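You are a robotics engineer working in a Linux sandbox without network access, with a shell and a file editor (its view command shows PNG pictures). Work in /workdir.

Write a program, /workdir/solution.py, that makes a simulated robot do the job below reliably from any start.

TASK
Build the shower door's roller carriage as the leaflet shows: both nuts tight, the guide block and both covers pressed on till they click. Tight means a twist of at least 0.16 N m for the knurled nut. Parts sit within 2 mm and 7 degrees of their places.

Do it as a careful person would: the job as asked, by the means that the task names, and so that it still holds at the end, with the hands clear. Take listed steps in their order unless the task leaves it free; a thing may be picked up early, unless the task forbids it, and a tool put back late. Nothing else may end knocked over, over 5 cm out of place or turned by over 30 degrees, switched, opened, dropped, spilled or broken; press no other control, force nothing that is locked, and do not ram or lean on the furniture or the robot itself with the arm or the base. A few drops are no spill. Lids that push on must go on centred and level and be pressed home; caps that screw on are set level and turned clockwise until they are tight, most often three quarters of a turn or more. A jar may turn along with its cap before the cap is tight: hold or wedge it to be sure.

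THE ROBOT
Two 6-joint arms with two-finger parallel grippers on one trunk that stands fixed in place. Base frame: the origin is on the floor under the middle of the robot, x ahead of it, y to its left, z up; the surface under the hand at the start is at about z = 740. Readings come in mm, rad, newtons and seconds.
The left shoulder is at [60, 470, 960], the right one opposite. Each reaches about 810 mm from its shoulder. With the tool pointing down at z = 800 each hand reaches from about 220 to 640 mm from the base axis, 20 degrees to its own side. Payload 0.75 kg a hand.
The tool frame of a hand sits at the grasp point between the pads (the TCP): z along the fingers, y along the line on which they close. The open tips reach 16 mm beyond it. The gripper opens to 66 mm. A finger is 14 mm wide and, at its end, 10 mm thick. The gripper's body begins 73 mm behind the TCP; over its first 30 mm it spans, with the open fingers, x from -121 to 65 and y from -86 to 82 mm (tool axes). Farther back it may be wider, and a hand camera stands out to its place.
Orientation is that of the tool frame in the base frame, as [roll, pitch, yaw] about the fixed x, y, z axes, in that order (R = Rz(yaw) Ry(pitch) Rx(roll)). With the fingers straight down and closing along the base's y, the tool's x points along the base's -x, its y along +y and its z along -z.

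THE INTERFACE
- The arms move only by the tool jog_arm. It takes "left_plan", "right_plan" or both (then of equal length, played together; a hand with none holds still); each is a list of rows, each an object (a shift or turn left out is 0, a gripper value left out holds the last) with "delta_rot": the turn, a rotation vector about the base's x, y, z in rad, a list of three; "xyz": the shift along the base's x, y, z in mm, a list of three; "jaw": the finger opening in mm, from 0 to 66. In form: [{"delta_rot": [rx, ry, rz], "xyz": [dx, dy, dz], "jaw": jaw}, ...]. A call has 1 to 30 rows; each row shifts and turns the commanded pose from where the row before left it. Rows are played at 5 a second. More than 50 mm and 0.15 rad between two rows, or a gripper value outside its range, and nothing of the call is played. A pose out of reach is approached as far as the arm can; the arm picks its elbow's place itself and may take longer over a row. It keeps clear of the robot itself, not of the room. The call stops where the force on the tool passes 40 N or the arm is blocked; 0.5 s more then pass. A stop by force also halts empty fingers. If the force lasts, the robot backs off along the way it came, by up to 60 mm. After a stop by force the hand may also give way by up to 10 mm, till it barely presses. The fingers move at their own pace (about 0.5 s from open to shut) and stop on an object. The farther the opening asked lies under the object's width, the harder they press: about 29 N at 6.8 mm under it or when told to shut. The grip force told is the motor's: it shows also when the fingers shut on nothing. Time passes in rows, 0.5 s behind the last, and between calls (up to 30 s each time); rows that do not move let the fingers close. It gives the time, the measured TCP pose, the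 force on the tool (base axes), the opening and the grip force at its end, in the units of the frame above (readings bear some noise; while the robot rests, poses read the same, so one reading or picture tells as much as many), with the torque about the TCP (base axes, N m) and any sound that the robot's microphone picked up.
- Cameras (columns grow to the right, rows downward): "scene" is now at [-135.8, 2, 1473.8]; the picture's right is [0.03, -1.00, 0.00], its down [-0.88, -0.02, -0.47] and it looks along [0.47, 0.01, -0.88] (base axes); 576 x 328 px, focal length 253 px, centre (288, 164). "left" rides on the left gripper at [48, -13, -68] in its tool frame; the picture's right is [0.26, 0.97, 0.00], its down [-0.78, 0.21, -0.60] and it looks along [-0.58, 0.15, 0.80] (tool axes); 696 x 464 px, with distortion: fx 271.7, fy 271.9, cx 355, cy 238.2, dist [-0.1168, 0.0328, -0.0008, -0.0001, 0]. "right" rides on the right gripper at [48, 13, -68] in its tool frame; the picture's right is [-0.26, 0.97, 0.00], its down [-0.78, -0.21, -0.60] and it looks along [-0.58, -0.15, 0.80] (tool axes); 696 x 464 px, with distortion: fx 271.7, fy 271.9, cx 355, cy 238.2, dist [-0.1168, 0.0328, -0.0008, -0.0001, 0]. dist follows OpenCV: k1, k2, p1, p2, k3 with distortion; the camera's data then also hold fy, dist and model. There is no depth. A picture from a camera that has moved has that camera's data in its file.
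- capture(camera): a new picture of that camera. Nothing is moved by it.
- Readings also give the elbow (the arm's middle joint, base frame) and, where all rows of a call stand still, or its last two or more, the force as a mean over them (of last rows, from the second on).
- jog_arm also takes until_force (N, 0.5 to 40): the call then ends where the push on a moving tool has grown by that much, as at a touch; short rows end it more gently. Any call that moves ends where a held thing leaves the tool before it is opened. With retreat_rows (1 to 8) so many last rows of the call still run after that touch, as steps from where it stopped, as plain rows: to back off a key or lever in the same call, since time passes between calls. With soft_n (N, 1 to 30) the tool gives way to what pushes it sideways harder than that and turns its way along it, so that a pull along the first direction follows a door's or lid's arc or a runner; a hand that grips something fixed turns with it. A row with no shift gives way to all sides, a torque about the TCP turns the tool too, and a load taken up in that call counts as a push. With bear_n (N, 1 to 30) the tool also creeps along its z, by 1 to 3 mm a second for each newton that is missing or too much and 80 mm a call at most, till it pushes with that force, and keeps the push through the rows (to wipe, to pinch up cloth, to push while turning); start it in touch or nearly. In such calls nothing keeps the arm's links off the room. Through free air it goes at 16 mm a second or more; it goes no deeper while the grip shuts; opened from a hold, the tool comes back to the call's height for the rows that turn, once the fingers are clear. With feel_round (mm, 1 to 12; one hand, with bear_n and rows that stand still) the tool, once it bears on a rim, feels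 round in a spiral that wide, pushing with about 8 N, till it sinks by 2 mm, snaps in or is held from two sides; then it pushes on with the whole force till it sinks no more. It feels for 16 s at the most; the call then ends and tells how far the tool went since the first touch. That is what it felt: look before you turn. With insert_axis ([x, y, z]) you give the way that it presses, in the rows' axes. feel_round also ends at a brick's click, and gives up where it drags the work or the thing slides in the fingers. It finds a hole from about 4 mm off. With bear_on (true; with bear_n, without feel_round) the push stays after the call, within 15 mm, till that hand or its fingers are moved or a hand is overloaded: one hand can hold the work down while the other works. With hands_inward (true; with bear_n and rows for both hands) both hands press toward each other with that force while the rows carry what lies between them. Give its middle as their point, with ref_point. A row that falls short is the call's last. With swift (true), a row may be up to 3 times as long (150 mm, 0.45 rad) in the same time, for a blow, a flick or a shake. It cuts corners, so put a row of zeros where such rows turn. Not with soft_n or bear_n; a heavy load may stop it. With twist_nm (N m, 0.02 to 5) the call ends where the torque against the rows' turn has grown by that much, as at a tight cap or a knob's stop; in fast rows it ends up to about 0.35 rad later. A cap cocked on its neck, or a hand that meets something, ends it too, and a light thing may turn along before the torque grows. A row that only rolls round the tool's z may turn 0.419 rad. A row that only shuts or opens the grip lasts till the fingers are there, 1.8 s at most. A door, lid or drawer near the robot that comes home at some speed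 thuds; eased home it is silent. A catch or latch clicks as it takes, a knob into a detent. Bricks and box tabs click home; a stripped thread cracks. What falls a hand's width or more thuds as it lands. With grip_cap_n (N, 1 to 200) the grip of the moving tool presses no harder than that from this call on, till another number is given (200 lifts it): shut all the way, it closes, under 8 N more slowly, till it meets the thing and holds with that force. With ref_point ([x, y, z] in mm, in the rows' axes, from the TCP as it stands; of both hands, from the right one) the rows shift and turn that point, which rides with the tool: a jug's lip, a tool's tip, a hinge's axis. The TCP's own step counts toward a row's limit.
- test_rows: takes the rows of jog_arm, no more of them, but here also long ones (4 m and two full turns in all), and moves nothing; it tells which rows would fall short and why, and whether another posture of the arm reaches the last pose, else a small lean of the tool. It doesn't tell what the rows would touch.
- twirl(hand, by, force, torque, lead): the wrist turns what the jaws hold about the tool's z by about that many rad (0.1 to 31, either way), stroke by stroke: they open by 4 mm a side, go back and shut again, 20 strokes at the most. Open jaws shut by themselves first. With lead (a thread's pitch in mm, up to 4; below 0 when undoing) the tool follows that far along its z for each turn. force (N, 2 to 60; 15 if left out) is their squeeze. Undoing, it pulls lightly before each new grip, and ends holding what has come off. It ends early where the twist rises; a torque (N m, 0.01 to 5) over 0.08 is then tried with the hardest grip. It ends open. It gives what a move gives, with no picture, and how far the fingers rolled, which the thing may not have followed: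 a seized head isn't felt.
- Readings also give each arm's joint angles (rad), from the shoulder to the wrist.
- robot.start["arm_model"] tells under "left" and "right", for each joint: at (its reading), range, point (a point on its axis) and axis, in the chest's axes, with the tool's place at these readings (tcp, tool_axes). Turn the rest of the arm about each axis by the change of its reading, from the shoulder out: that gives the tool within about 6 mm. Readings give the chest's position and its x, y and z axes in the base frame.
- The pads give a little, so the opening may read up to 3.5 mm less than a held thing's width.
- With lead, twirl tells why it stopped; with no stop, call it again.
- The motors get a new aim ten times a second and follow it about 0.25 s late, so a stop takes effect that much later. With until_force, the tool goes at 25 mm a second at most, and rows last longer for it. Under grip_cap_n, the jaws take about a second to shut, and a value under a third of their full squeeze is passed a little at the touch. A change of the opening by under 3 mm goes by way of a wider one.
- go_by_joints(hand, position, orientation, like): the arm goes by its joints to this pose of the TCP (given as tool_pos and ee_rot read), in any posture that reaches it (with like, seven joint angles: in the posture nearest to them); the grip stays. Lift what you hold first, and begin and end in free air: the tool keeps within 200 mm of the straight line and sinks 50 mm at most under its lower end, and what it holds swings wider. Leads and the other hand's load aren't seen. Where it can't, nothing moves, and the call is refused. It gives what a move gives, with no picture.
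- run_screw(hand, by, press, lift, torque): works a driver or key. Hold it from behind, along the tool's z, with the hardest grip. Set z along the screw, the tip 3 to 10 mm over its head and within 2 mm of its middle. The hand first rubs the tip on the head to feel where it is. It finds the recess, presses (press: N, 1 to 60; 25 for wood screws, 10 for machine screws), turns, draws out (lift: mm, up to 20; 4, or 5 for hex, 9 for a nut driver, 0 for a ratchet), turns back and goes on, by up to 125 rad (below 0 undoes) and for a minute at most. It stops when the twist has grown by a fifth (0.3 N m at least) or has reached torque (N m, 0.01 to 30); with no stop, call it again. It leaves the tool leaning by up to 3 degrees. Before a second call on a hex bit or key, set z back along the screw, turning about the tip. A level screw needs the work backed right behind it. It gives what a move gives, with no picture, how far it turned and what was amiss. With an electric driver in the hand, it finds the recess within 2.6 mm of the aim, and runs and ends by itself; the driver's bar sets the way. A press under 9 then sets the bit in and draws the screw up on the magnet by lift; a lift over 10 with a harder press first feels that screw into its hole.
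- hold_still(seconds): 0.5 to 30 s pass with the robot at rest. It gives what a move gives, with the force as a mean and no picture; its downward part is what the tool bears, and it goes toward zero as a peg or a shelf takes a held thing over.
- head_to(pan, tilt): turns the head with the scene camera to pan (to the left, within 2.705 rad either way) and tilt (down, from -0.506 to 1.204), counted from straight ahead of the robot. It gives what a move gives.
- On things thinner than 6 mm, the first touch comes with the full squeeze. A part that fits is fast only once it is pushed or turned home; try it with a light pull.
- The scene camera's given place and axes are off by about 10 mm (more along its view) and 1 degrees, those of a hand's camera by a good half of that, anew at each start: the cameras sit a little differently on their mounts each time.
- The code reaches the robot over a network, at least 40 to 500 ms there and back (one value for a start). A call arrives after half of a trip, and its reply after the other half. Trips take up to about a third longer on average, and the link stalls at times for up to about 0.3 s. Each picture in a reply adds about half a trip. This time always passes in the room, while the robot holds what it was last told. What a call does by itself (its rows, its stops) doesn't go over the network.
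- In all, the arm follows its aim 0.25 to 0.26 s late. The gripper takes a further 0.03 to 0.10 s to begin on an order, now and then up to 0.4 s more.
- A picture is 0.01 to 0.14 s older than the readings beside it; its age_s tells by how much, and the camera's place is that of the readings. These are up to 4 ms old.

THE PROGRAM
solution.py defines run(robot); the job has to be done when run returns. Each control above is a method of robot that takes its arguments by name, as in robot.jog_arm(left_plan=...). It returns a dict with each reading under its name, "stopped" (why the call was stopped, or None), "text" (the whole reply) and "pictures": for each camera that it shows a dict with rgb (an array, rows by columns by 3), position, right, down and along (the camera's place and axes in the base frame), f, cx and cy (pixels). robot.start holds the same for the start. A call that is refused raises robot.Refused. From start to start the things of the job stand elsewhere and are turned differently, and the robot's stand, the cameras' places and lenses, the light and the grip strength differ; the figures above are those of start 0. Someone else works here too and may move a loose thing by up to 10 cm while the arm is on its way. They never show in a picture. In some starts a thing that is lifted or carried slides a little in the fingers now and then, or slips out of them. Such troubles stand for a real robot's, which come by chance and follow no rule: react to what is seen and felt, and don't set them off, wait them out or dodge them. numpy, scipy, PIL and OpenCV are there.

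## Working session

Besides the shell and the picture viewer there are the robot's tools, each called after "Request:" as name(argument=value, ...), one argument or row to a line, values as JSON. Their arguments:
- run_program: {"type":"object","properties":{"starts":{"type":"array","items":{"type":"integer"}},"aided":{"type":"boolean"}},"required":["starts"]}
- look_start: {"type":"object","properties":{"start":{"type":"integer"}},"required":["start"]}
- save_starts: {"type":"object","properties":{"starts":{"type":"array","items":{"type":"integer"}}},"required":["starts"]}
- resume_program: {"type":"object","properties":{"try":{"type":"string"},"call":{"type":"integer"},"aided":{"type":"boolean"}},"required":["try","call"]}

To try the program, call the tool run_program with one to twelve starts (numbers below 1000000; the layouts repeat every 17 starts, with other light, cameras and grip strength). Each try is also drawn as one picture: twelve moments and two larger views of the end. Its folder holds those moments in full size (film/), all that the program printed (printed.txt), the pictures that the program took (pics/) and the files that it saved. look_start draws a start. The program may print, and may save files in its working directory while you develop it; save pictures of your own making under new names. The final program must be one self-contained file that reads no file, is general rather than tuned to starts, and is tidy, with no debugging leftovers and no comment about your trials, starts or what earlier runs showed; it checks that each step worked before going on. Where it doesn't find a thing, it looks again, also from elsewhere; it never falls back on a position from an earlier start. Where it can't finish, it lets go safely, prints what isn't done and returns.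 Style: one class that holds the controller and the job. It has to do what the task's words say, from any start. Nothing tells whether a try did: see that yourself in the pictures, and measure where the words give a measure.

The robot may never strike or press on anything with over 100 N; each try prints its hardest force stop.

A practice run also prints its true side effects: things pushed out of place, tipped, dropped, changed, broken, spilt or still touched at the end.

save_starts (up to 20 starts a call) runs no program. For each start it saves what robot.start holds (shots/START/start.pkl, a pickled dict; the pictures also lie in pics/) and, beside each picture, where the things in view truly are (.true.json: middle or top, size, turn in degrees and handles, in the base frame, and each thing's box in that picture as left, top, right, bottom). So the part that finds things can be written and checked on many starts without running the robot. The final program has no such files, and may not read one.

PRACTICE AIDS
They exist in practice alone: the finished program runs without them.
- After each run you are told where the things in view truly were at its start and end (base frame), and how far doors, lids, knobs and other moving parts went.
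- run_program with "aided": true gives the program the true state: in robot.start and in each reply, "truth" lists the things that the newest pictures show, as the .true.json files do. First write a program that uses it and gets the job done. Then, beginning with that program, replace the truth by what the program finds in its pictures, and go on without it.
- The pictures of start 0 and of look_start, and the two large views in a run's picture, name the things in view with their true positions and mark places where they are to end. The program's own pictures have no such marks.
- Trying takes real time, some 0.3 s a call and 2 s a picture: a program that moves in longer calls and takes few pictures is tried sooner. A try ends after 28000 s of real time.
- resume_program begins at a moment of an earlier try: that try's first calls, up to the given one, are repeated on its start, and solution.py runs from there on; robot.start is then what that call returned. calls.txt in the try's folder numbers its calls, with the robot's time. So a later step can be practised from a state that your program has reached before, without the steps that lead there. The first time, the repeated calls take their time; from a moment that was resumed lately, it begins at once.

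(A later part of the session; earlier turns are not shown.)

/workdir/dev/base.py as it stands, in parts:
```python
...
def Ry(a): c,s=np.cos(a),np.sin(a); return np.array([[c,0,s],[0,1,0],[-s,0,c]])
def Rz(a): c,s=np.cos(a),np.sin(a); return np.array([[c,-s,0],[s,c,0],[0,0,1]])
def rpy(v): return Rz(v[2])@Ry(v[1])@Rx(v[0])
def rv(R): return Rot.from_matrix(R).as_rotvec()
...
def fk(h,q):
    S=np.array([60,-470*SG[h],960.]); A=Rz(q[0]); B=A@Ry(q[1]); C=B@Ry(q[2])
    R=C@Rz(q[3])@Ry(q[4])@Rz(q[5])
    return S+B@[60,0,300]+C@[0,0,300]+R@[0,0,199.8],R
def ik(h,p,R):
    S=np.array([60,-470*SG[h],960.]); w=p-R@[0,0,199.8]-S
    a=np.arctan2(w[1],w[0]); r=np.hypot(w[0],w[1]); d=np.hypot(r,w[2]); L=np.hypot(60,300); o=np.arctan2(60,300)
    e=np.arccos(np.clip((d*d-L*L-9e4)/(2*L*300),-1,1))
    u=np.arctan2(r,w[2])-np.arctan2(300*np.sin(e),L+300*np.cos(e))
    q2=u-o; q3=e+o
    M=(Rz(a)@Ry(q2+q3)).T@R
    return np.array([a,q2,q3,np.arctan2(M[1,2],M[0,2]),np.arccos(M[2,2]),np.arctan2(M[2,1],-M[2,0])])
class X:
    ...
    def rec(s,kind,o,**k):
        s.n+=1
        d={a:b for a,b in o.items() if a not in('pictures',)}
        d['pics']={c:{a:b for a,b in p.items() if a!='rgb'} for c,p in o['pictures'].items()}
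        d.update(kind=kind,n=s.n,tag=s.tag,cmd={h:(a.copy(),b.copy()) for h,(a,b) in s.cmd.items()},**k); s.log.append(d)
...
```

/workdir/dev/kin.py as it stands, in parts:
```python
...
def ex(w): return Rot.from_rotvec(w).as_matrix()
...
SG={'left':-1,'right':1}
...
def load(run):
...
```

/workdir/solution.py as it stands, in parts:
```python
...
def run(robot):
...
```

View /tmp/a.png

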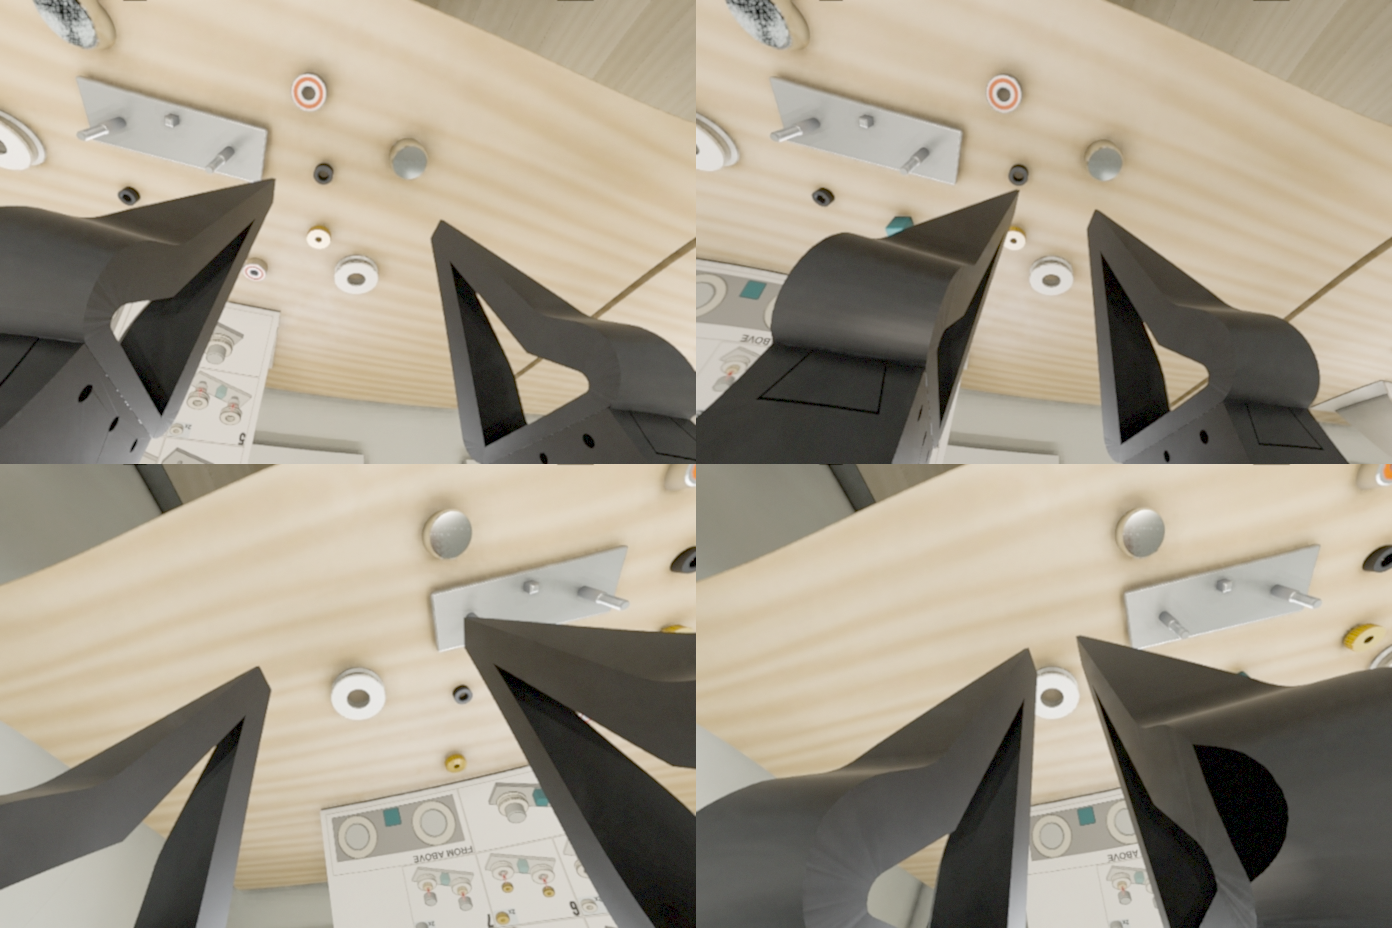

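```bash
cd /workdir/dev; cat > vis.py <<'E'
from kin import *
from types import SimpleNamespace as NS
from scipy.optimize import least_squares
F=np.array([271.7,271.9]); C0=np.array([355.0,238.2]); DIST=[-0.1168,0.0328,-0.0008,-0.0001,0]
def nominal(h):
    return np.array([47.5,12.5*SG[h],-68.]), Rot.from_euler('ZYX',[90+14.85*SG[h],0,-36.65],degrees=True).as_matrix()
def proj(P,t,R):
    c=(np.asarray(P,float)-t)@R; z=np.maximum(c[...,2],1.); x=c[...,0]/z; y=c[...,1]/z; r=x*x+y*y
    k1,k2,p1,p2,k3=DIST; g=1+r*(k1+r*(k2+r*k3))
    return np.stack([(x*g+2*p1*x*y+p2*(r+2*x*x))*F[0]+C0[0],(y*g+p1*(r+2*y*y)+2*p2*x*y)*F[1]+C0[1]],-1)
def rays(uv,R):
    K=np.array([[F[0],0,C0[0]],[0,F[1],C0[1]],[0,0,1]])
    n=cv2.undistortPointsIter(np.array(uv,float).reshape(-1,1,2),K,np.array(DIST),None,None,(3,30,1e-9)).reshape(-1,2)
    return np.column_stack([n,np.ones(len(n))])@R.T
def sample(img,uv):
    uv=np.asarray(uv,np.float32); sh=uv.shape[:-1]; m=uv.reshape(-1,sh[-1],2) if len(sh)>1 else uv[None]
    return cv2.remap(img,m[...,0],m[...,1],cv2.INTER_LINEAR,borderMode=cv2.BORDER_REPLICATE).reshape(*sh,*img.shape[2:])
def inside(uv,m=3): return (uv[...,0]>m)&(uv[...,0]<695-m)&(uv[...,1]>m)&(uv[...,1]<463-m)
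def normals(P,T,t,R):
    uv=proj(P,t,R); d=proj(P+T*.05,t,R)-uv; d/=np.linalg.norm(d,axis=-1,keepdims=True)+1e-12
    return uv,np.stack([d[...,1],-d[...,0]],-1)
def edges(img,uv,n,rng,sign=None):
    s=np.arange(-rng-.5,rng+.51,.5); tg=np.stack([-n[:,1],n[:,0]],-1)
    pr=sum(sample(img,uv[:,None]+n[:,None]*s[None,:,None]+k*tg[:,None]) for k in(-1,0,1))/3
    g=pr[:,2:]-pr[:,:-2]; s=s[1:-1]
    g=np.linalg.norm(g,axis=-1) if sign is None else g.mean(-1)*np.reshape(sign,(-1,1))
    i=np.argmax(g*(1-.3*(s/rng)**2),1); k=np.arange(len(i)); j=np.clip(i,1,len(s)-2)
    a,b,c=g[k,j-1],g[k,j],g[k,j+1]
    off=s[j]+.5*np.clip(.5*(a-c)/np.minimum(a-2*b+c,-1e-6),-1,1)
    return off,np.where(i==j,b,0)
E
cat > fitfinger.py <<'E'
from vis import *
sets=[]
for s in range(17):
    d=pickle.load(open(f'../shots/{s}/start.pkl','rb'))
    for h in('left','right'): sets.append(NS(h=h,ims=[(d['pictures'][h]['rgb'].astype(np.float32),d[h+'_width'])],name=f'{s}{h}'))
for run,s in(('004_start1',1),('004_start11',11)):
    st,log=load(run); caps=[d for d in log if d['kind']=='cap']
    for k,h in enumerate(('left','right')):
        for d in caps[21*k:21*k+4]: sets[2*s+k].ims.append((cv2.imread(d['file'])[...,::-1].astype(np.float32),d['read'][h+'_width']))
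def model(m,w):
    A=np.array([m[0],m[1],16]);B=np.array([-m[0],m[2],16]);C=np.array([m[3],m[4],-40]);D=np.array([m[5],m[6],-10]); A2=np.array([m[7],m[8],16])
    P=[];T=[];S=[]
    for sd in(-1,1):
        f=lambda p:(p+[0,w/2,0])*[1,sd,1]
        for a,b,n in((D,A2,14),(A,B,6),(B,C,20)):
            u=np.linspace(.12,.88,n)[:,None]; P.append(f(a)*(1-u)+f(b)*u); T.append(np.tile(f(b)-f(a),(n,1))/np.linalg.norm(b-a)); S+=[-sd]*n
    return np.vstack(P),np.vstack(T),np.array(S)
def mount(h,x):
    t,R=nominal(h); return t+x[:3],ex(x[3:])@R
# initial model from hand-picked points
pts=[(66,-1,0,275,180),(66,-1,1,273,203),(66,1,0,441,221),(66,1,1,432,240),(30,-1,0,322,191),(30,1,0,400,210),(30,1,1,392,229),(66,-1,2,163,425),(30,1,2,411,455),(66,1,3,590,318),(30,1,3,517,303),(66,-1,3,100,216)]
def res(v):
    t,R=mount('left',np.r_[v[:3],0,0,0]); Q=[[v[3],0,16],[-v[3],0,16],[v[4],0,v[5]],v[6:9]]
    return np.concatenate([proj((np.array(Q[k])+[0,w/2,0])*[1,sd,1],t,R)-(a,b) for w,sd,k,a,b in pts])
o=least_squares(res,[0,0,0,5,-20,-50,15,20,-30],loss='soft_l1'); v=o.x; print(v,o.fun)
A=np.array([v[3],0,16]);B=A*[-1,1,1];C=B+(np.array([v[4],0,v[5]])-B)*56/(16-v[5]);D=A+(v[6:9]-A)*26/(16-v[8])
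m=np.array([v[3],0,0,C[0],0,D[0],D[1],v[3],0]); print(m)
g=np.stack(np.meshgrid(*[np.arange(-16,16.1,1.)]*3,indexing='ij'),-1).reshape(-1,3)
for s in sets:
    img,w=s.ims[0]; P,T,S=model(m,w); t,R=nominal(s.h); uv,n=normals(P,T,t,R); n=n*S[:,None]
    gray=cv2.GaussianBlur(np.sqrt(img.mean(-1)),(0,0),1.5)
    U=proj(P[None]-g[:,None],t,R)[:,::2]; n=n[::2]
    sc=np.concatenate([np.clip(sample(gray,u+3*n)-sample(gray,u-3*n),-3,3).mean(1) for u in np.array_split(U,4)])
    s.x=np.r_[g[sc.argmax()],0,0,0]; s.sc=sc.max()
from scipy.sparse import lil_matrix
for rng in(8,5,3,2):
    obs=[]
    for i,s in enumerate(sets):
        for img,w in s.ims:
            P,T,S=model(m,w); uv,n=normals(P,T,*mount(s.h,s.x)); n=n*S[:,None]
            off,stg=edges(img,uv,n,rng,1); ok=inside(uv)&(stg>8)
            obs.append((i,w,ok,uv+n*off[:,None],n))
    def res(v):
        r=[]
        for i,w,ok,u,n in obs:
            r.append(((proj(model(v[:9],w)[0],*mount(sets[i].h,v[9+6*i:15+6*i]))-u)*n).sum(1)[ok])
        X=v[9:].reshape(-1,6)
        return np.concatenate(r+[(X/[5,5,5,.01,.01,.01]).ravel()*.3])
    sp=lil_matrix((sum(o[2].sum() for o in obs)+6*len(sets),9+6*len(sets))); k=0
    for i,w,ok,u,n in obs: sp[k:k+ok.sum(),:9]=1; sp[k:k+ok.sum(),9+6*i:15+6*i]=1; k+=ok.sum()
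    for j in range(6*len(sets)): sp[k+j,9+j]=1
    o=least_squares(res,np.r_[m,np.concatenate([s.x for s in sets])],loss='soft_l1',f_scale=.5,jac_sparsity=sp,x_scale='jac',max_nfev=25)
    m=o.x[:9]
    for i,s in enumerate(sets): s.x=o.x[9+6*i:15+6*i]
    print(rng,m,np.median(abs(o.fun[:k])),np.percentile(abs(o.fun[:k]),95),k)
X=np.array([s.x for s in sets]); X[:,3:]*=57.3
for i in (0,1,2,3,22,23): print(sets[i].name,X[i],sets[i].sc)
print(X[0::2].mean(0),X[1::2].mean(0),X.std(0),min(s.sc for s in sets))
ims=[]
for i in(22,23,12,27):
    s=sets[i]; img,w=s.ims[-1]; im=((img[...,::-1]/255)**.6*255).astype(np.uint8).copy()
    for u in proj(model(m,w)[0],*mount(s.h,s.x)): cv2.circle(im,tuple(np.round(u).astype(int)),1,(0,0,255),-1)
    ims.append(im[100:])
cv2.imwrite('/tmp/a.png',np.vstack([np.hstack(ims[:2]),np.hstack(ims[2:])]))
pickle.dump((m,{s.name:s.x for s in sets}),open('finger.pkl','wb'))
E
time python3 fitfinger.py
```

```text
[  2.77  -0.95  -2.59   4.61 -11.12 -55.42  19.58  13.91 -37.46] [-8.03 -0.29 -7.93 -0.72  0.58 -0.39 -0.32 -0.76 -4.31  0.21 -2.3  -0.01 -2.45  0.77  0.88  3.65  1.07 -1.44 -0.22 -3.53  6.27 -0.1   0.22  3.84]
[ 4.61  0.    0.   -9.72  0.   11.89  6.77  4.61  0.  ]
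8 [  2.35   0.02  -0.11 -19.     3.98  13.09  11.16   7.3    1.48] 0.10571614660335249 0.52756523955119 3818
5 [  1.3   -0.08  -0.04 -21.59   5.54  13.7   13.     8.45   1.84] 0.09050893236500421 0.3724357575388202 3984
3 [  1.16  -0.04  -0.03 -21.7    5.67  13.81  13.27   8.61   1.92] 0.08435911531469203 0.374092913506662 3984
2 [  1.12  -0.06  -0.02 -21.61   5.66  13.87  13.29   8.67   1.93] 0.08014147882753267 0.36873151279229505 3982
0left [-5.3  -0.4  -2.88  0.01  0.36 -0.01] 2.6810358
0right [ 4.53  3.74 -8.98  0.6  -0.21  0.04] 2.786244
1left [-4.18  1.39  1.95 -0.87 -0.33 -0.18] 2.6848443
1right [ 2.05  2.05 -3.52 -0.58 -0.59 -0.37] 2.68633
11left [ 8.42 -3.99 -7.85 -0.34  0.2  -0.68] 2.7629733
11right [-5.24 -3.51  6.07  0.31  0.17 -0.45] 2.5762649
[-1.38  0.14  1.68 -0.18  0.06 -0.2 ] [ 1.16 -0.27 -0.53  0.12 -0.06  0.05] [5.47 3.56 6.01 0.34 0.34 0.34] 2.27457
real	1m39.320s
user	1m8.151s
sys	0m31.260s
```

View /tmp/a.png

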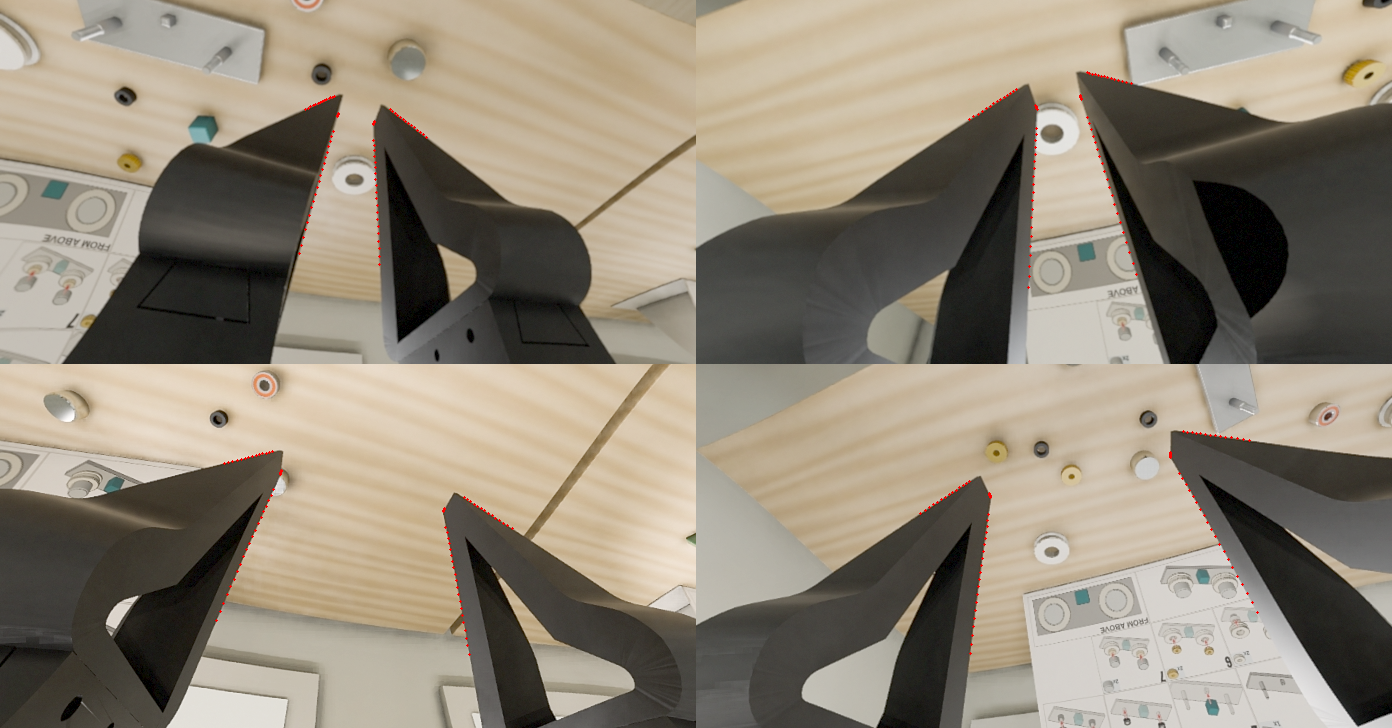

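```bash
cd /workdir/dev; export OMP_NUM_THREADS=1 OPENBLAS_NUM_THREADS=1; python3 - <<'E'
s=open('fitfinger.py').read()
s=s.replace("A=np.array([m[0],m[1],16]);B=np.array([-m[0],m[2],16]);C=np.array([m[3],m[4],-40]);D=np.array([m[5],m[6],-10]); A2=np.array([m[7],m[8],16])",
"A=m[:3];B=m[3:6];C=np.array([m[6],m[7],-45]);D=np.array([m[8],m[9],-12]); A2=A")
s=s.replace("m=np.array([v[3],0,0,C[0],0,D[0],D[1],v[3],0]); print(m)","m=np.array([7.8,0,20,-1.1,0,16,-23.4,6.2,14.3,14.2]); X0=pickle.load(open('finger.pkl','rb'))[1]")
i=s.index("for s in sets:\n    img,w=s.ims[0]"); j=s.index("from scipy.sparse")
s=s[:i]+"for s in sets: s.x=X0[s.name]; s.sc=0\n"+s[j:]
s=s.replace("v[:9]","v[:10]").replace("v[9+6*i:15+6*i]","v[10+6*i:16+6*i]").replace("v[9:]","v[10:]").replace("9+6*len","10+6*len").replace(":9]=1",":10]=1").replace("9+6*i:15+6*i","10+6*i:16+6*i").replace("9+j]","10+j]").replace("o.x[:9]","o.x[:10]").replace("in(8,5,3,2)","in(4,2,2)")
open('fitfinger2.py','w').write(s)
E
time python3 fitfinger2.py
```

```text
[  2.77  -0.95  -2.59   4.61 -11.12 -55.42  19.58  13.91 -37.46] [-8.03 -0.29 -7.93 -0.72  0.58 -0.39 -0.32 -0.76 -4.31  0.21 -2.3  -0.01 -2.45  0.77  0.88  3.65  1.07 -1.44 -0.22 -3.53  6.27 -0.1   0.22  3.84]
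4 [  8.89   0.31  16.24  -1.06  -0.06  15.19 -23.29   6.14  14.05  14.07] 0.11324728766404782 0.4678479860096363 3922
2 [  8.95   0.3   16.38  -1.    -0.06  15.5  -23.32   6.16  14.14  14.15] 0.10008092875176985 0.4440736274330143 3970
2 [  8.98   0.3   16.44  -0.97  -0.07  15.56 -23.33   6.17  14.17  14.19] 0.10042837008167313 0.44663977344186073 3973
0left [-5.36 -0.53 -3.31 -0.03  0.46 -0.07] 0
0right [ 4.56  4.   -9.26  0.69 -0.23  0.15] 0
1left [-4.14  1.3   1.53 -0.91 -0.32 -0.23] 0
1right [ 2.16  2.16 -3.91 -0.56 -0.65 -0.3 ] 0
11left [ 8.53 -4.15 -8.26 -0.38  0.11 -0.77] 0
11right [-5.21 -3.46  5.63  0.32  0.2  -0.41] 0
[-1.35 -0.02  1.34 -0.23  0.06 -0.28] [ 1.2  -0.11 -0.86  0.17 -0.08  0.14] [5.51 3.59 6.03 0.36 0.35 0.39] 0
real	0m45.837s
user	0m44.542s
sys	0m1.132s
```

```bash
cd /workdir/dev; export OMP_NUM_THREADS=1 OPENBLAS_NUM_THREADS=1
cat >> vis.py <<'E'
FING=np.array([[14.17,14.19,-12],[8.98,.3,16.44],[-.97,-.07,15.56],[-23.33,6.17,-45]])
def finger_mask(t,R,w):
    m=np.zeros((464,696),np.uint8)
    wedge=np.array([[10,-1,17],[-2,-1,17],[16,15,-12],[19,22,-24],[-28,5,-55],[-38,8,-72],[20,25,-60],[25,3,-40],[15,2,-60]])
    knuckle=np.array([[18,18,-19],[21,32,-23],[22,40,-32],[20,42,-48],[-10,45,-75],[-30,8,-72],[22,5,-30],[15,5,-60]])
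    for sd in(-1,1):
        for b in(wedge,knuckle):
            Q=(b+[0,w/2,0])*[1,sd,1]; u=np.linspace(0,1,6)[:,None,None,None]
            uv=proj((Q[:,None]*u+Q[None]*(1-u)).reshape(-1,3),t,R)
            cv2.fillConvexPoly(m,cv2.convexHull(np.clip(uv,-2000,2000).astype(np.int32)),1)
    return m
def topview(v,z,centre,half,res):
    a=np.arange(-half,half+1e-6,res); X,Y=np.meshgrid(centre[0]+a,centre[1]+a,indexing='ij')
    P=np.stack([X,Y,np.full_like(X,z)],-1); uv=proj(P,v.t,v.R).astype(np.float32)
    ok=inside(uv)&((P-v.t)@v.R[:,2]>10)&(cv2.remap(v.mask,uv[...,0],uv[...,1],cv2.INTER_NEAREST)==0)
    return cv2.remap(v.img,uv[...,0],uv[...,1],cv2.INTER_LINEAR),ok,P
def circle_scores(top,ok,radii,res,tol=1.0):
    g=cv2.GaussianBlur(top,(0,0),.7); gx=cv2.Sobel(g,-1,0,1)/8; gy=cv2.Sobel(g,-1,1,0)/8
    a=(gx*gx-gy*gy).sum(-1); b=2*(gx*gy).sum(-1); m=(gx*gx+gy*gy).sum(-1)
    w=cv2.erode(ok.astype(np.uint8),np.ones((5,5)))/(m+7.**2); a=(a*w).astype(np.float32); b=(b*w).astype(np.float32)
    out={}
    for r in radii:
        n=int(r/res+3*tol+1); x,y=np.meshgrid(np.arange(-n,n+1),np.arange(-n,n+1),indexing='ij'); d=np.hypot(x,y)+1e-9
        k=np.exp(-.5*((d-r/res)/tol)**2); k/=k.sum()
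        out[r]=cv2.filter2D(a,-1,(k*(x*x-y*y)/d**2).astype(np.float32))+cv2.filter2D(b,-1,(k*2*x*y/d**2).astype(np.float32))
    return out
def mkview(d,mounts,s,pose=None):
    h=d['hand']; x=mounts[f'{s}{h}']; t0,R0=nominal(h); tm,Rm=t0+x[:3],ex(x[3:])@R0
    p,R=pose or (np.array(d['read'][h+'_tool_pos']),rpy(d['read'][h+'_ee_rot']))
    return NS(img=cv2.imread(d['file'])[...,::-1].astype(np.float32),t=p+R@tm,R=R@Rm,mask=finger_mask(tm,Rm,d['read'][h+'_width']),tm=tm,Rm=Rm,h=h,q=ik(h,p,R))
E
cat > t1.py <<'E'
from vis import *
M=pickle.load(open('finger.pkl','rb'))[1]
ims=[]
for run,s,idx in(('004_start11',11,(0,2,23,27)),('004_start1',1,(3,14))):
    st,log=load(run); caps=[d for d in log if d['kind']=='cap']
    for i in idx:
        v=mkview(caps[i],M,s); im=v.img.copy(); im[v.mask>0]=im[v.mask>0]*.7+[0,0,70]
        for t in st['truth']:
            u=proj(np.array(t['centre']),v.t,v.R); cv2.circle(im,tuple(u.astype(int)),3,(255,0,0),-1)
        ims.append(cv2.resize(im[...,::-1],None,fx=.7,fy=.7,interpolation=cv2.INTER_AREA))
cv2.imwrite('/tmp/a.png',np.vstack([np.hstack(ims[:3]),np.hstack(ims[3:])]))
E
python3 t1.py
```

```text
[ WARN:0@0.959] global loadsave.cpp:1063 imwrite_ Unsupported depth image for selected encoder is fallbacked to CV_8U.
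```

View /tmp/a.png

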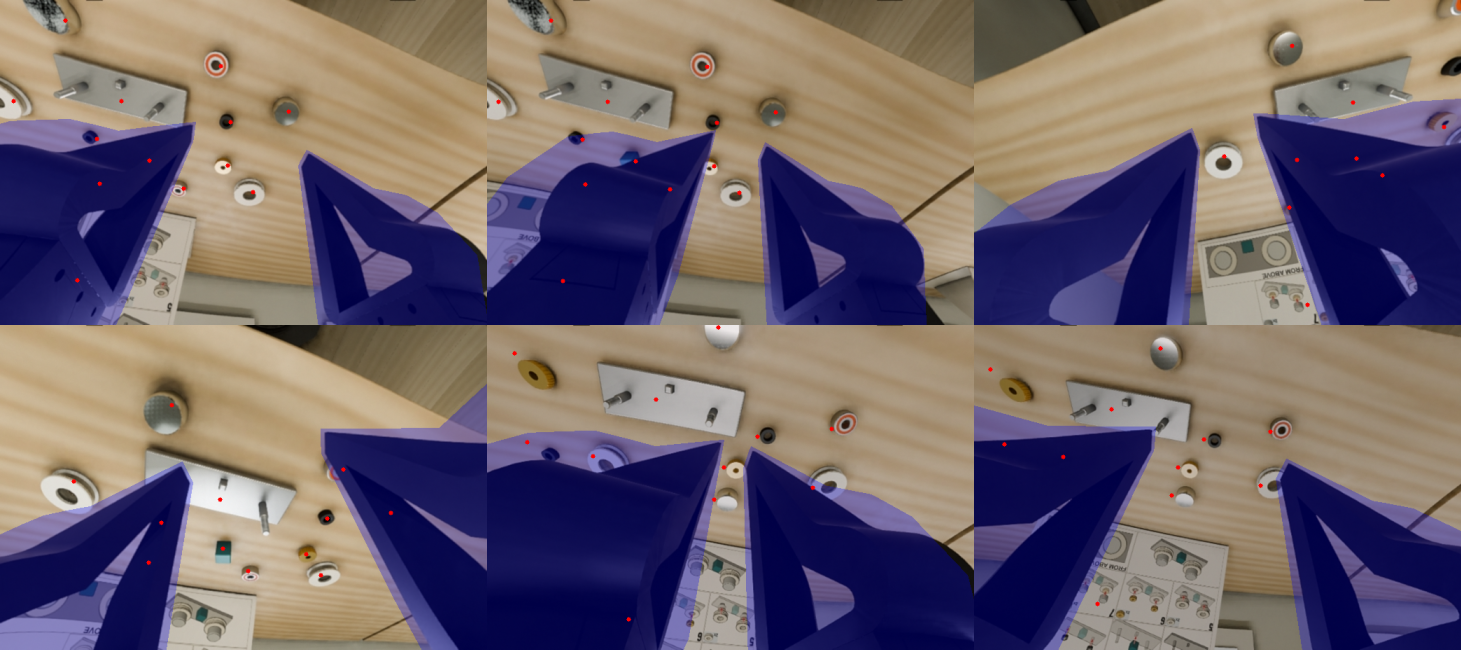

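```bash
cd /workdir/dev; export OMP_NUM_THREADS=1 OPENBLAS_NUM_THREADS=1; cat > pnp.py <<'E'
from vis import *
import sys
M=pickle.load(open('finger.pkl','rb'))[1]
GEO={'ring':(10,[9.4,5.5]),'bearing':(14,[14.3,12.3,8.5,5.3]),'wheel':(18,[27.7,12]),'nut':(14,[13.3,4.1]),'cover':(20,[16.8])}
def circ(r,z,n):
    a=np.arange(n)*2*np.pi/n; return np.column_stack([r*np.cos(a),r*np.sin(a),np.full(n,z)]),np.column_stack([-np.sin(a),np.cos(a),np.zeros(n)])
def vis_ok(v,uv):
    return inside(uv)&(v.mask[np.clip(uv[:,1],0,463).astype(int),np.clip(uv[:,0],0,695).astype(int)]==0)
def solve(v,things,init=True):
    t0,R0=v.t.copy(),v.R.copy(); x=np.zeros(6)
    pose=lambda x:(t0+x[:3],ex(x[3:])@R0)
    if init:
        top,ok,P=topview(v,754,v.t[:2]+v.R[:2,2]*120,300,1.)
        sc=circle_scores(top,ok,[r for k in GEO for r in GEO[k][1]],1.,1.3)
        W=[];U=[]
        for k,c in things:
            if k not in GEO: continue
            s=sum(sc[r] for r in GEO[k][1])/len(GEO[k][1])*(np.hypot(P[...,0]-c[0],P[...,1]-c[1])<32)
            i=np.unravel_index(s.argmax(),s.shape)
            if s[i]>.3: W.append([*c,740+GEO[k][0]]); U.append(proj(P[i],v.t,v.R))
        if len(W)<3: return None
        for fs in(10,3,1):
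            x=least_squares(lambda x:np.r_[(proj(np.array(W),*pose(x))-U).ravel(),x/[10,10,10,.05,.05,.05]*.5],x,loss='cauchy',f_scale=fs,x_scale=[1,1,1,.005,.005,.005]).x
    for rng in(3,2,1.5):
        O=[]
        for j,(k,c) in enumerate(things):
            if k not in GEO: continue
            for i,r in enumerate(GEO[k][1]):
                Q,T=circ(r,GEO[k][0],24); Q=Q+[*c,740]; uv,n=normals(Q,T,*pose(x)); ok=vis_ok(v,uv)&(np.linalg.norm(Q-t0,axis=1)<330)
                if ok.sum()<6: continue
                off,stg=edges(v.img,uv[ok],n[ok],rng); g=stg>8
                O.append((j,i,Q[ok][g],(uv[ok]+n[ok]*off[:,None])[g],n[ok][g],T[ok][g]))
        if len({o[0] for o in O if len(o[2])>10})<3: return None
        Q,U,N=[np.vstack([o[i] for o in O]) for i in(2,3,4)]
        o=least_squares(lambda x:np.r_[((proj(Q,*pose(x))-U)*N).sum(1),x/[10,10,10,.05,.05,.05]*.3],x,loss='cauchy',f_scale=.6,x_scale=[1,1,1,.005,.005,.005]); x=o.x
    v.t,v.R=pose(x); v.O=O; v.x=x; v.med=np.median(abs(o.fun)); v.np=len({o[0] for o in O})
    return v
if __name__=='__main__':
    out={}
    for run,s in(('004_start11',11),('004_start1',1),('005_start1',1)):
        st,log=load(run); things=[(t['name'].split()[-1],np.array(t['centre'][:2])) for t in st['truth']]
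        for d in log:
            if d['kind']!='cap': continue
            v=solve(mkview(d,M,s),things)
            if v is None: continue
            v.img=None; v.mask=None; v.d=d; v.things=things; out.setdefault(run,[]).append(v)
            if run[2]=='4' and d['n']%3==0: print(run,d['n'],v.h,v.np,'%.2f'%v.med,v.x[:3],np.degrees(v.x[3:]))
    pickle.dump(out,open('pnp.pkl','wb'))
E
time python3 pnp.py
```

```text
004_start11 6 left 5 0.38 [-0.03  2.91 -4.15] [ 0.43 -0.43  0.91]
004_start11 12 left 4 0.34 [ 1.66  3.39 -4.16] [0.24 0.07 0.8 ]
004_start11 18 left 6 0.48 [ 0.8   2.96 -4.26] [ 0.53 -0.42  0.68]
004_start11 24 left 5 0.47 [ 0.65  1.53 -2.15] [ 0.4  -0.23  0.73]
004_start11 36 left 4 0.39 [-13.88  -4.35  -5.73] [ 1.57 -2.93  0.61]
004_start11 42 left 5 0.35 [ 1.89  6.82 -4.35] [ 0.26 -0.27  0.69]
004_start11 63 right 5 0.34 [-0.88  2.37  3.39] [ 1.22  1.13 -1.99]
004_start11 69 right 3 0.35 [-1.23  0.86  0.78] [ 1.61  0.41 -2.06]
004_start11 81 right 3 0.32 [ 2.16 -5.48  0.64] [ 1.87  1.2  -1.49]
004_start1 6 left 7 0.31 [-2.59 -0.5  -0.06] [-1.23 -0.84 -4.44]
004_start1 12 left 5 0.38 [-2.3   0.11  0.  ] [-1.43 -0.75 -4.43]
004_start1 18 left 4 0.34 [-5.92 -1.11 -1.84] [-1.17 -1.35 -4.3 ]
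004_start1 30 left 5 0.39 [-0.51 -0.46 -1.56] [-1.26 -1.2  -4.48]
004_start1 36 left 5 0.31 [-3.51  5.31 -2.52] [-3.77 -0.11 -3.64]
004_start1 42 left 7 0.25 [-7.79 -2.38  0.9 ] [-1.06 -1.13 -4.4 ]
004_start1 51 right 4 0.30 [-0.79 -0.91 -4.8 ] [-0.03 -3.06 -0.19]
004_start1 63 right 4 0.29 [-3.04  6.77 -4.28] [-1.36 -3.36 -0.72]
004_start1 81 right 4 0.26 [ 1.23  2.52 -5.54] [-1.65 -2.26 -2.01]
004_start1 87 right 3 0.29 [-2.02  4.55 -0.69] [ 0.04 -2.61  0.17]
real	8m0.617s
user	7m52.592s
sys	0m8.364s
```

```bash
cd /workdir/dev; export OMP_NUM_THREADS=1 OPENBLAS_NUM_THREADS=1; cat > ba.py <<'E'
from pnp import *
out=pickle.load(open('pnp.pkl','rb'))
# refine radii / centres by alternation
keys=[(k,i) for k in GEO for i in range(len(GEO[k][1]))]
dr={k:0. for k in keys}
dc={run:np.zeros((13,2)) for run in out}; dc['005_start1']=dc['004_start1']
def pts(v,run):
    Q=[o[2]+np.r_[dc[run][o[0]],0]+dr[(v.things[o[0]][0],o[1])]*np.column_stack([o[5][:,1],-o[5][:,0],0*o[5][:,0]]) for o in v.O]
    return Q
for it in range(6):
    A=[];b=[]
    for run in out:
        for v in out[run]:
            if run[2]=='5' and it<5 and v.d['tag']!='close' and v.d['n']%7: continue
            Qs=pts(v,run); Q=np.vstack(Qs); U,N,T=[np.vstack([o[i] for o in v.O]) for i in(3,4,5)]
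            f=lambda x,Q=Q:((proj(Q,v.t+x[:3],ex(x[3:])@v.R)-U)*N).sum(1)
            o=least_squares(f,np.zeros(6),loss='cauchy',f_scale=.4,x_scale=[1,1,1,.005,.005,.005],max_nfev=8); x=o.x; v.t,v.R=v.t+x[:3],ex(x[3:])@v.R
            v.Q,v.U,v.N=Q,U,N
            r=f(np.zeros(6)); v.med=np.median(abs(r)); w=1/np.sqrt(1+(r/.4)**2); v.w=w
            Jp=np.column_stack([(f(e*1e-4)-r)/1e-4 for e in np.eye(6)])*w[:,None]; v.H=Jp.T@Jp
            J=np.zeros((len(r),len(keys)+52)); k=0
            gx=(f(np.zeros(6),Q+[.01,0,0])-r)/.01; gy=(f(np.zeros(6),Q+[0,.01,0])-r)/.01
            for o in v.O:
                s=slice(k,k+len(o[2])); k=s.stop; c=len(keys)+2*o[0]+(26 if run.endswith('11') else 0)
                J[s,keys.index((v.things[o[0]][0],o[1]))]=gx[s]*T[s,1]-gy[s]*T[s,0]; J[s,c]=gx[s]; J[s,c+1]=gy[s]
            J*=w[:,None]; J-=Jp@np.linalg.lstsq(Jp,J,rcond=None)[0]
            A.append(J); b.append(-r*w)
    cur=np.r_[[dr[k] for k in keys],dc['004_start1'].ravel(),dc['004_start11'].ravel()]; pw=np.r_[np.full(len(keys),.1),np.full(52,1.5)]
    x=np.linalg.lstsq(np.vstack(A+[np.diag(pw)]),np.concatenate(b+[-pw*cur]),rcond=None)[0]
    if it<5:
        for i,k in enumerate(keys): dr[k]+=x[i]
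        dc['004_start1']+=x[len(keys):][:26].reshape(13,2); dc['004_start11']+=x[len(keys):][26:].reshape(13,2)
    print(it,np.median(abs(np.concatenate(b))))
print({k:round(GEO[k[0]][1][k[1]]+dr[k],2) for k in keys}); print(dc['004_start1'].T,dc['004_start11'].T)
pickle.dump(out,open('ba.pkl','wb'))
E
time python3 ba.py
cat > kfit.py <<'E'
from pnp import *
out=pickle.load(open('ba.pkl','rb'))
def torq(h,q):
    p,R=fk(h,q); A=Rz(q[0]);B=A@Ry(q[1]);C=B@Ry(q[2]); e=B@[60,0,300]; w=e+C@[0,0,300]; g=w+R@[0,0,80]
    mom=lambda ax,o,ms:sum(m*np.cross(c-o,[0,0,-1])@ax for m,c in ms)/1000
    return np.array([0,mom(A[:,1],0,[(.8,e/2),(.9,(e+w)/2),(1,g)]),mom(A[:,1],e,[(.9,(e+w)/2),(1,g)]),mom(C[:,2],w,[(1,g)]),mom((C@Rz(q[3]))[:,1],w,[(1,g)]),0])
def model(v,x):
    p,R=fk(v.h,v.q+x[:6]+x[12:18]*v.tq); return p+R@(v.tm+x[6:9])+x[18:21],R@ex(x[9:12])@v.Rm
if __name__=='__main__':
  for runs in(['004_start11'],['004_start1','005_start1']):
    for h in('left','right'):
        V=[v for r in runs for v in out[r] if v.h==h and v.np>=4 and v.med<.35 and (r[2]=='4' or v.d['tag'] in('close','dither'))]
        for v in V: v.tq=torq(h,v.q); v.L=np.linalg.cholesky(np.linalg.inv(np.linalg.inv(v.H)*.3**2+np.diag([.3,.3,.3,.002,.002,.002])**2)).T
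        for name,sd in(('off',[.05]*6+[1]*3+[.005]*3+[1e-6]*6+[1e-3]*3),('off+flex',[.05]*6+[1]*3+[.005]*3+[.1]*6+[1e-3]*3),('all',[.05]*6+[4]*3+[.005]*3+[.1]*6+[5]*3)):
            sd=np.array(sd)
            def err(v,x): t,R=model(v,x); return np.r_[t-v.t,rv(R@v.R.T)]
            o=least_squares(lambda y:np.concatenate([v.L@err(v,y*sd) for v in V]+[y]),np.zeros(21),loss='soft_l1',f_scale=2); x=o.x*sd
            E=np.array([err(v,x) for v in V])*[1,1,1,57.3,57.3,57.3]
            print(runs[0],h,len(V),name,'cost %.0f'%o.cost,'med',np.median(abs(E),0),'\n    off',np.degrees(x[:6]),'mount',x[6:9],np.degrees(x[9:12]),'flex',np.degrees(x[12:18]),x[18:])
E
time python3 kfit.py
```

```text
0 0.26164240165387925
1 0.21199530877234707
2 0.19232902393339663
3 0.1847697722140652
4 0.18278004468693526
5 0.18206906657282823
{('ring', 0): np.float64(9.87), ('ring', 1): np.float64(5.51), ('bearing', 0): np.float64(14.34), ('bearing', 1): np.float64(12.25), ('bearing', 2): np.float64(9.06), ('bearing', 3): np.float64(5.67), ('wheel', 0): np.float64(27.81), ('wheel', 1): np.float64(11.98), ('nut', 0): np.float64(13.51), ('nut', 1): np.float64(4.03), ('cover', 0): np.float64(16.34)}
[[ 0.    0.04 -0.07 -0.22  0.31 -0.08 -0.37 -0.21  0.2  -0.06  0.45  0.    0.  ]
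 [ 0.   -0.02  0.02 -0.04 -0.01  0.09  0.27  0.17 -0.29  0.01 -0.2   0.   -0.  ]] [[-0.   -0.17  0.41  0.01  0.14 -0.19  0.22 -0.27  0.12 -0.24 -0.04  0.    0.  ]
 [-0.    0.07  0.22  0.12 -0.11 -0.25 -0.24 -0.32  0.25  0.04  0.23  0.    0.  ]]
004_start11 left 17 off cost 110 med [0.42 0.42 0.81 0.1  0.09 0.1 ] 
    off [ 0.1  -0.04  0.64  0.4  -0.12 -0.82] mount [-0.46  0.44  0.25] [ 0.05 -0.31 -0.03] flex [-0. -0.  0. -0. -0. -0.] [ 0. -0. -0.]
004_start11 left 17 off+flex cost 105 med [0.44 0.38 0.62 0.11 0.08 0.1 ] 
    off [ 0.09  0.3   0.22  0.42 -0.28 -0.82] mount [-0.45  0.5  -0.81] [ 0.06 -0.3  -0.04] flex [ 0.   -0.3   1.22 -8.49 -3.5  -0.  ] [0. 0. 0.]
004_start11 left 17 all cost 102 med [0.38 0.41 0.68 0.1  0.08 0.09] 
    off [-0.06  0.21  0.27  0.4  -0.35 -0.99] mount [-0.17  0.33 -2.16] [ 0.06 -0.33 -0.01] flex [ 0.   -0.25  1.41 -9.22 -5.75 -0.  ] [ 1.54  0.72 -1.09]
004_start11 right 7 off cost 39 med [0.29 0.67 0.51 0.08 0.05 0.03] 
    off [-0.29 -0.14  0.12  1.59 -0.38  1.31] mount [ 0.68 -0.18 -0.25] [-0.17 -0.11  0.03] flex [-0.  0.  0. -0.  0.  0.] [-0. -0. -0.]
004_start11 right 7 off+flex cost 32 med [0.17 0.73 0.36 0.1  0.07 0.03] 
    off [-0.3   0.39 -2.55  1.61 -0.52  1.32] mount [ 0.41  0.09 -0.29] [-0.18 -0.1   0.01] flex [-0.   -0.7   6.98  5.61 -4.98 -0.  ] [-0. -0. -0.]
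004_start11 right 7 all cost 14 med [0.1  0.23 0.52 0.07 0.05 0.06] 
    off [-0.49  0.58 -1.62  1.57  0.12  1.18] mount [-0.4  0.  -1.4] [-0.15 -0.05  0.01] flex [ 0.   -0.26  1.65  0.56 -3.01  0.  ] [-4.11 -1.52 -2.22]
004_start1 left 29 off cost 224 med [0.28 0.55 0.51 0.1  0.09 0.04] 
    off [-0.62 -0.07  0.18  0.04 -1.36  3.83] mount [1.73 0.52 0.28] [ 0.34 -0.36 -0.02] flex [ 0.  0.  0. -0.  0. -0.] [-0.  0. -0.]
004_start1 left 29 off+flex cost 208 med [0.23 0.52 0.35 0.08 0.09 0.03] 
    off [-0.63 -0.63  0.42  0.07 -1.36  3.79] mount [1.6  0.39 1.07] [ 0.3  -0.29 -0.01] flex [-0.    0.51 -0.44  3.93 -4.46 -0.  ] [-0.  0. -0.]
004_start1 left 29 all cost 94 med [0.16 0.27 0.28 0.08 0.09 0.04] 
    off [-0.12  0.05 -0.31  0.06 -0.93  4.26] mount [-0.23  0.3  -0.81] [ 0.14 -0.11  0.03] flex [ 0.    0.2  -1.41 -7.75 -3.01 -0.  ] [-7.25  1.23 -3.72]
004_start1 right 8 off cost 24 med [0.35 0.38 0.44 0.13 0.09 0.05] 
    off [ 1.4   0.21 -0.15 -3.42 -0.68  2.91] mount [-0.39  0.75  0.35] [-0.09 -0.18 -0.03] flex [-0.  0.  0.  0.  0.  0.] [ 0.  0. -0.]
004_start1 right 8 off+flex cost 23 med [0.38 0.38 0.39 0.11 0.09 0.04] 
    off [ 1.41  0.25 -0.46 -3.45 -0.73  2.92] mount [-0.38  0.78  0.25] [-0.09 -0.14 -0.03] flex [ 0.   -0.06  0.84 -3.96  0.14  0.  ] [ 0.  0. -0.]
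004_start1 right 8 all cost 10 med [0.15 0.15 0.29 0.07 0.06 0.03] 
    off [ 0.99 -0.72 -0.22 -3.52 -0.47  2.46] mount [-0.34 -0.43 -0.22] [-0.13 -0.11  0.02] flex [ 0.    0.41  0.98 -1.52  0.21  0.  ] [-2.05  4.68 -3.75]
real	0m7.977s
user	0m7.606s
sys	0m0.353s

real	0m12.875s
user	0m12.672s
sys	0m0.172s
```

```bash
cd /workdir/dev; export OMP_NUM_THREADS=1 OPENBLAS_NUM_THREADS=1
cat > t2.py <<'E'
from kfit import *
V=[v for v in out['005_start1'] if v.h=='left' and v.d['tag'][0] in 'jc' and v.d['tag']!='close']
print(len(V),V[0].np)
q0=V[0].q
for j in range(6):
    o=[]
    for v in V:
        if v.d['tag']==f'j{j}':
            # angle error about that joint only
            x=np.zeros(21); x[:6]=np.radians([-0.12,0.05,-0.31,0.06,-0.93,4.26]); v.tq=np.zeros(6)
            def e(v):
                t,R=model(v,x); return np.r_[v.t-t,rv(v.R@R.T)]
            x2=x.copy(); x2[j]+=1e-3; t,R=model(v,x); t2,R2=model(v,x2); d=np.r_[t2-t,rv(R2@R.T)]
            V[0].tq=v.tq; r=e(v)-e(V[0]); o.append('%.0f:%.1f'%((v.q-q0)[j]*1000,d@v.H@r/(d@v.H@d)))
    print(j,' '.join(o))
# plate overlay
def plate(v,yaw=np.radians(-92),c=(346,72)):
    im=cv2.resize(cv2.imread(v.d['file']),None,fx=3,fy=3,interpolation=cv2.INTER_CUBIC)
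    W=lambda P:np.array(P,float)@Rz(yaw).T+[*c,740]
    def dots(P,col=(0,0,255)):
        for u in proj(W(P),v.t,v.R): cv2.circle(im,tuple(np.round(u*3+1).astype(int)),1,col,-1)
    u=np.linspace(-1,1,30)
    for z in(0,8):
        dots([(85*a,29*b,z) for a in u for b in(-1,1)]+[(85*b,29*a,z) for a in u[::3] for b in(-1,1)])
    for sx in(-50,50):
        for r,z in((5,8),(5,32),(4,56)): dots(circ(r,z,16)[0]+[sx,0,0])
    for z in(8,20): dots([(4*a,-14+4*b,z) for a in(-1,0,1) for b in(-1,0,1)])
    uv=proj(W([0,0,20]),v.t,v.R)*3; x,y=int(max(0,uv[0]-700)),int(max(0,uv[1]-250)); return cv2.copyMakeBorder(im,0,600,0,1400,0)[y:y+500,x:x+1400]
V=[v for v in out['005_start1'] if v.d['tag']=='close']; print([(v.d['n'],v.np) for v in V])
cv2.imwrite('/tmp/a.png',np.vstack([plate(V[-1]),plate([v for v in out['004_start1'] if v.d['n']==16][0])]))
E
python3 t2.py
```

```text
85 6
0 -0:0.4 3:1.5 10:1.3 17:1.4 17:0.9 11:0.3 6:0.6 -1:0.8 -6:1.0 -12:0.3 -20:-0.4 -20:-0.2 -11:0.9 -5:1.5
1 3:-1.2 15:-0.6 33:-0.1 42:-0.2 43:-0.4 42:-0.9 40:-1.3 29:-1.4 12:-1.1 -5:-2.6 -18:-0.1 -20:-0.6 -21:-0.1 -12:0.6
2 13:0.8 26:0.1 41:0.0 59:0.4 51:-0.4 42:-0.6 21:-0.5 8:-1.0 -11:-0.5 -24:-0.6 -42:0.1 -34:0.2 -18:-0.1 -6:2.6
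3 3:2.7 19:1.4 31:0.9 39:1.3 39:1.0 24:1.3 14:1.2 -1:0.6 -12:1.0 -26:1.7 -39:-2.6 -28:0.8 -20:0.7 -2:1.2
4 -2:-0.7 0:0.2 13:0.6 32:0.2 26:-0.2 10:-1.1 5:-1.5 -7:-0.7 -21:0.0 -28:-2.7 -48:0.5 -38:-0.5 -31:0.6 -19:0.0
5 -4:1.6 -1:2.9 18:1.4 28:1.7 29:0.4 15:2.2 6:-0.5 -8:0.7 -20:0.7 -32:-0.3 -38:-0.2 -37:-0.6 -32:1.4 -18:2.2
[(289, 4), (301, 4), (305, 4), (313, 7), (315, 6), (317, 7), (319, 6)]
```

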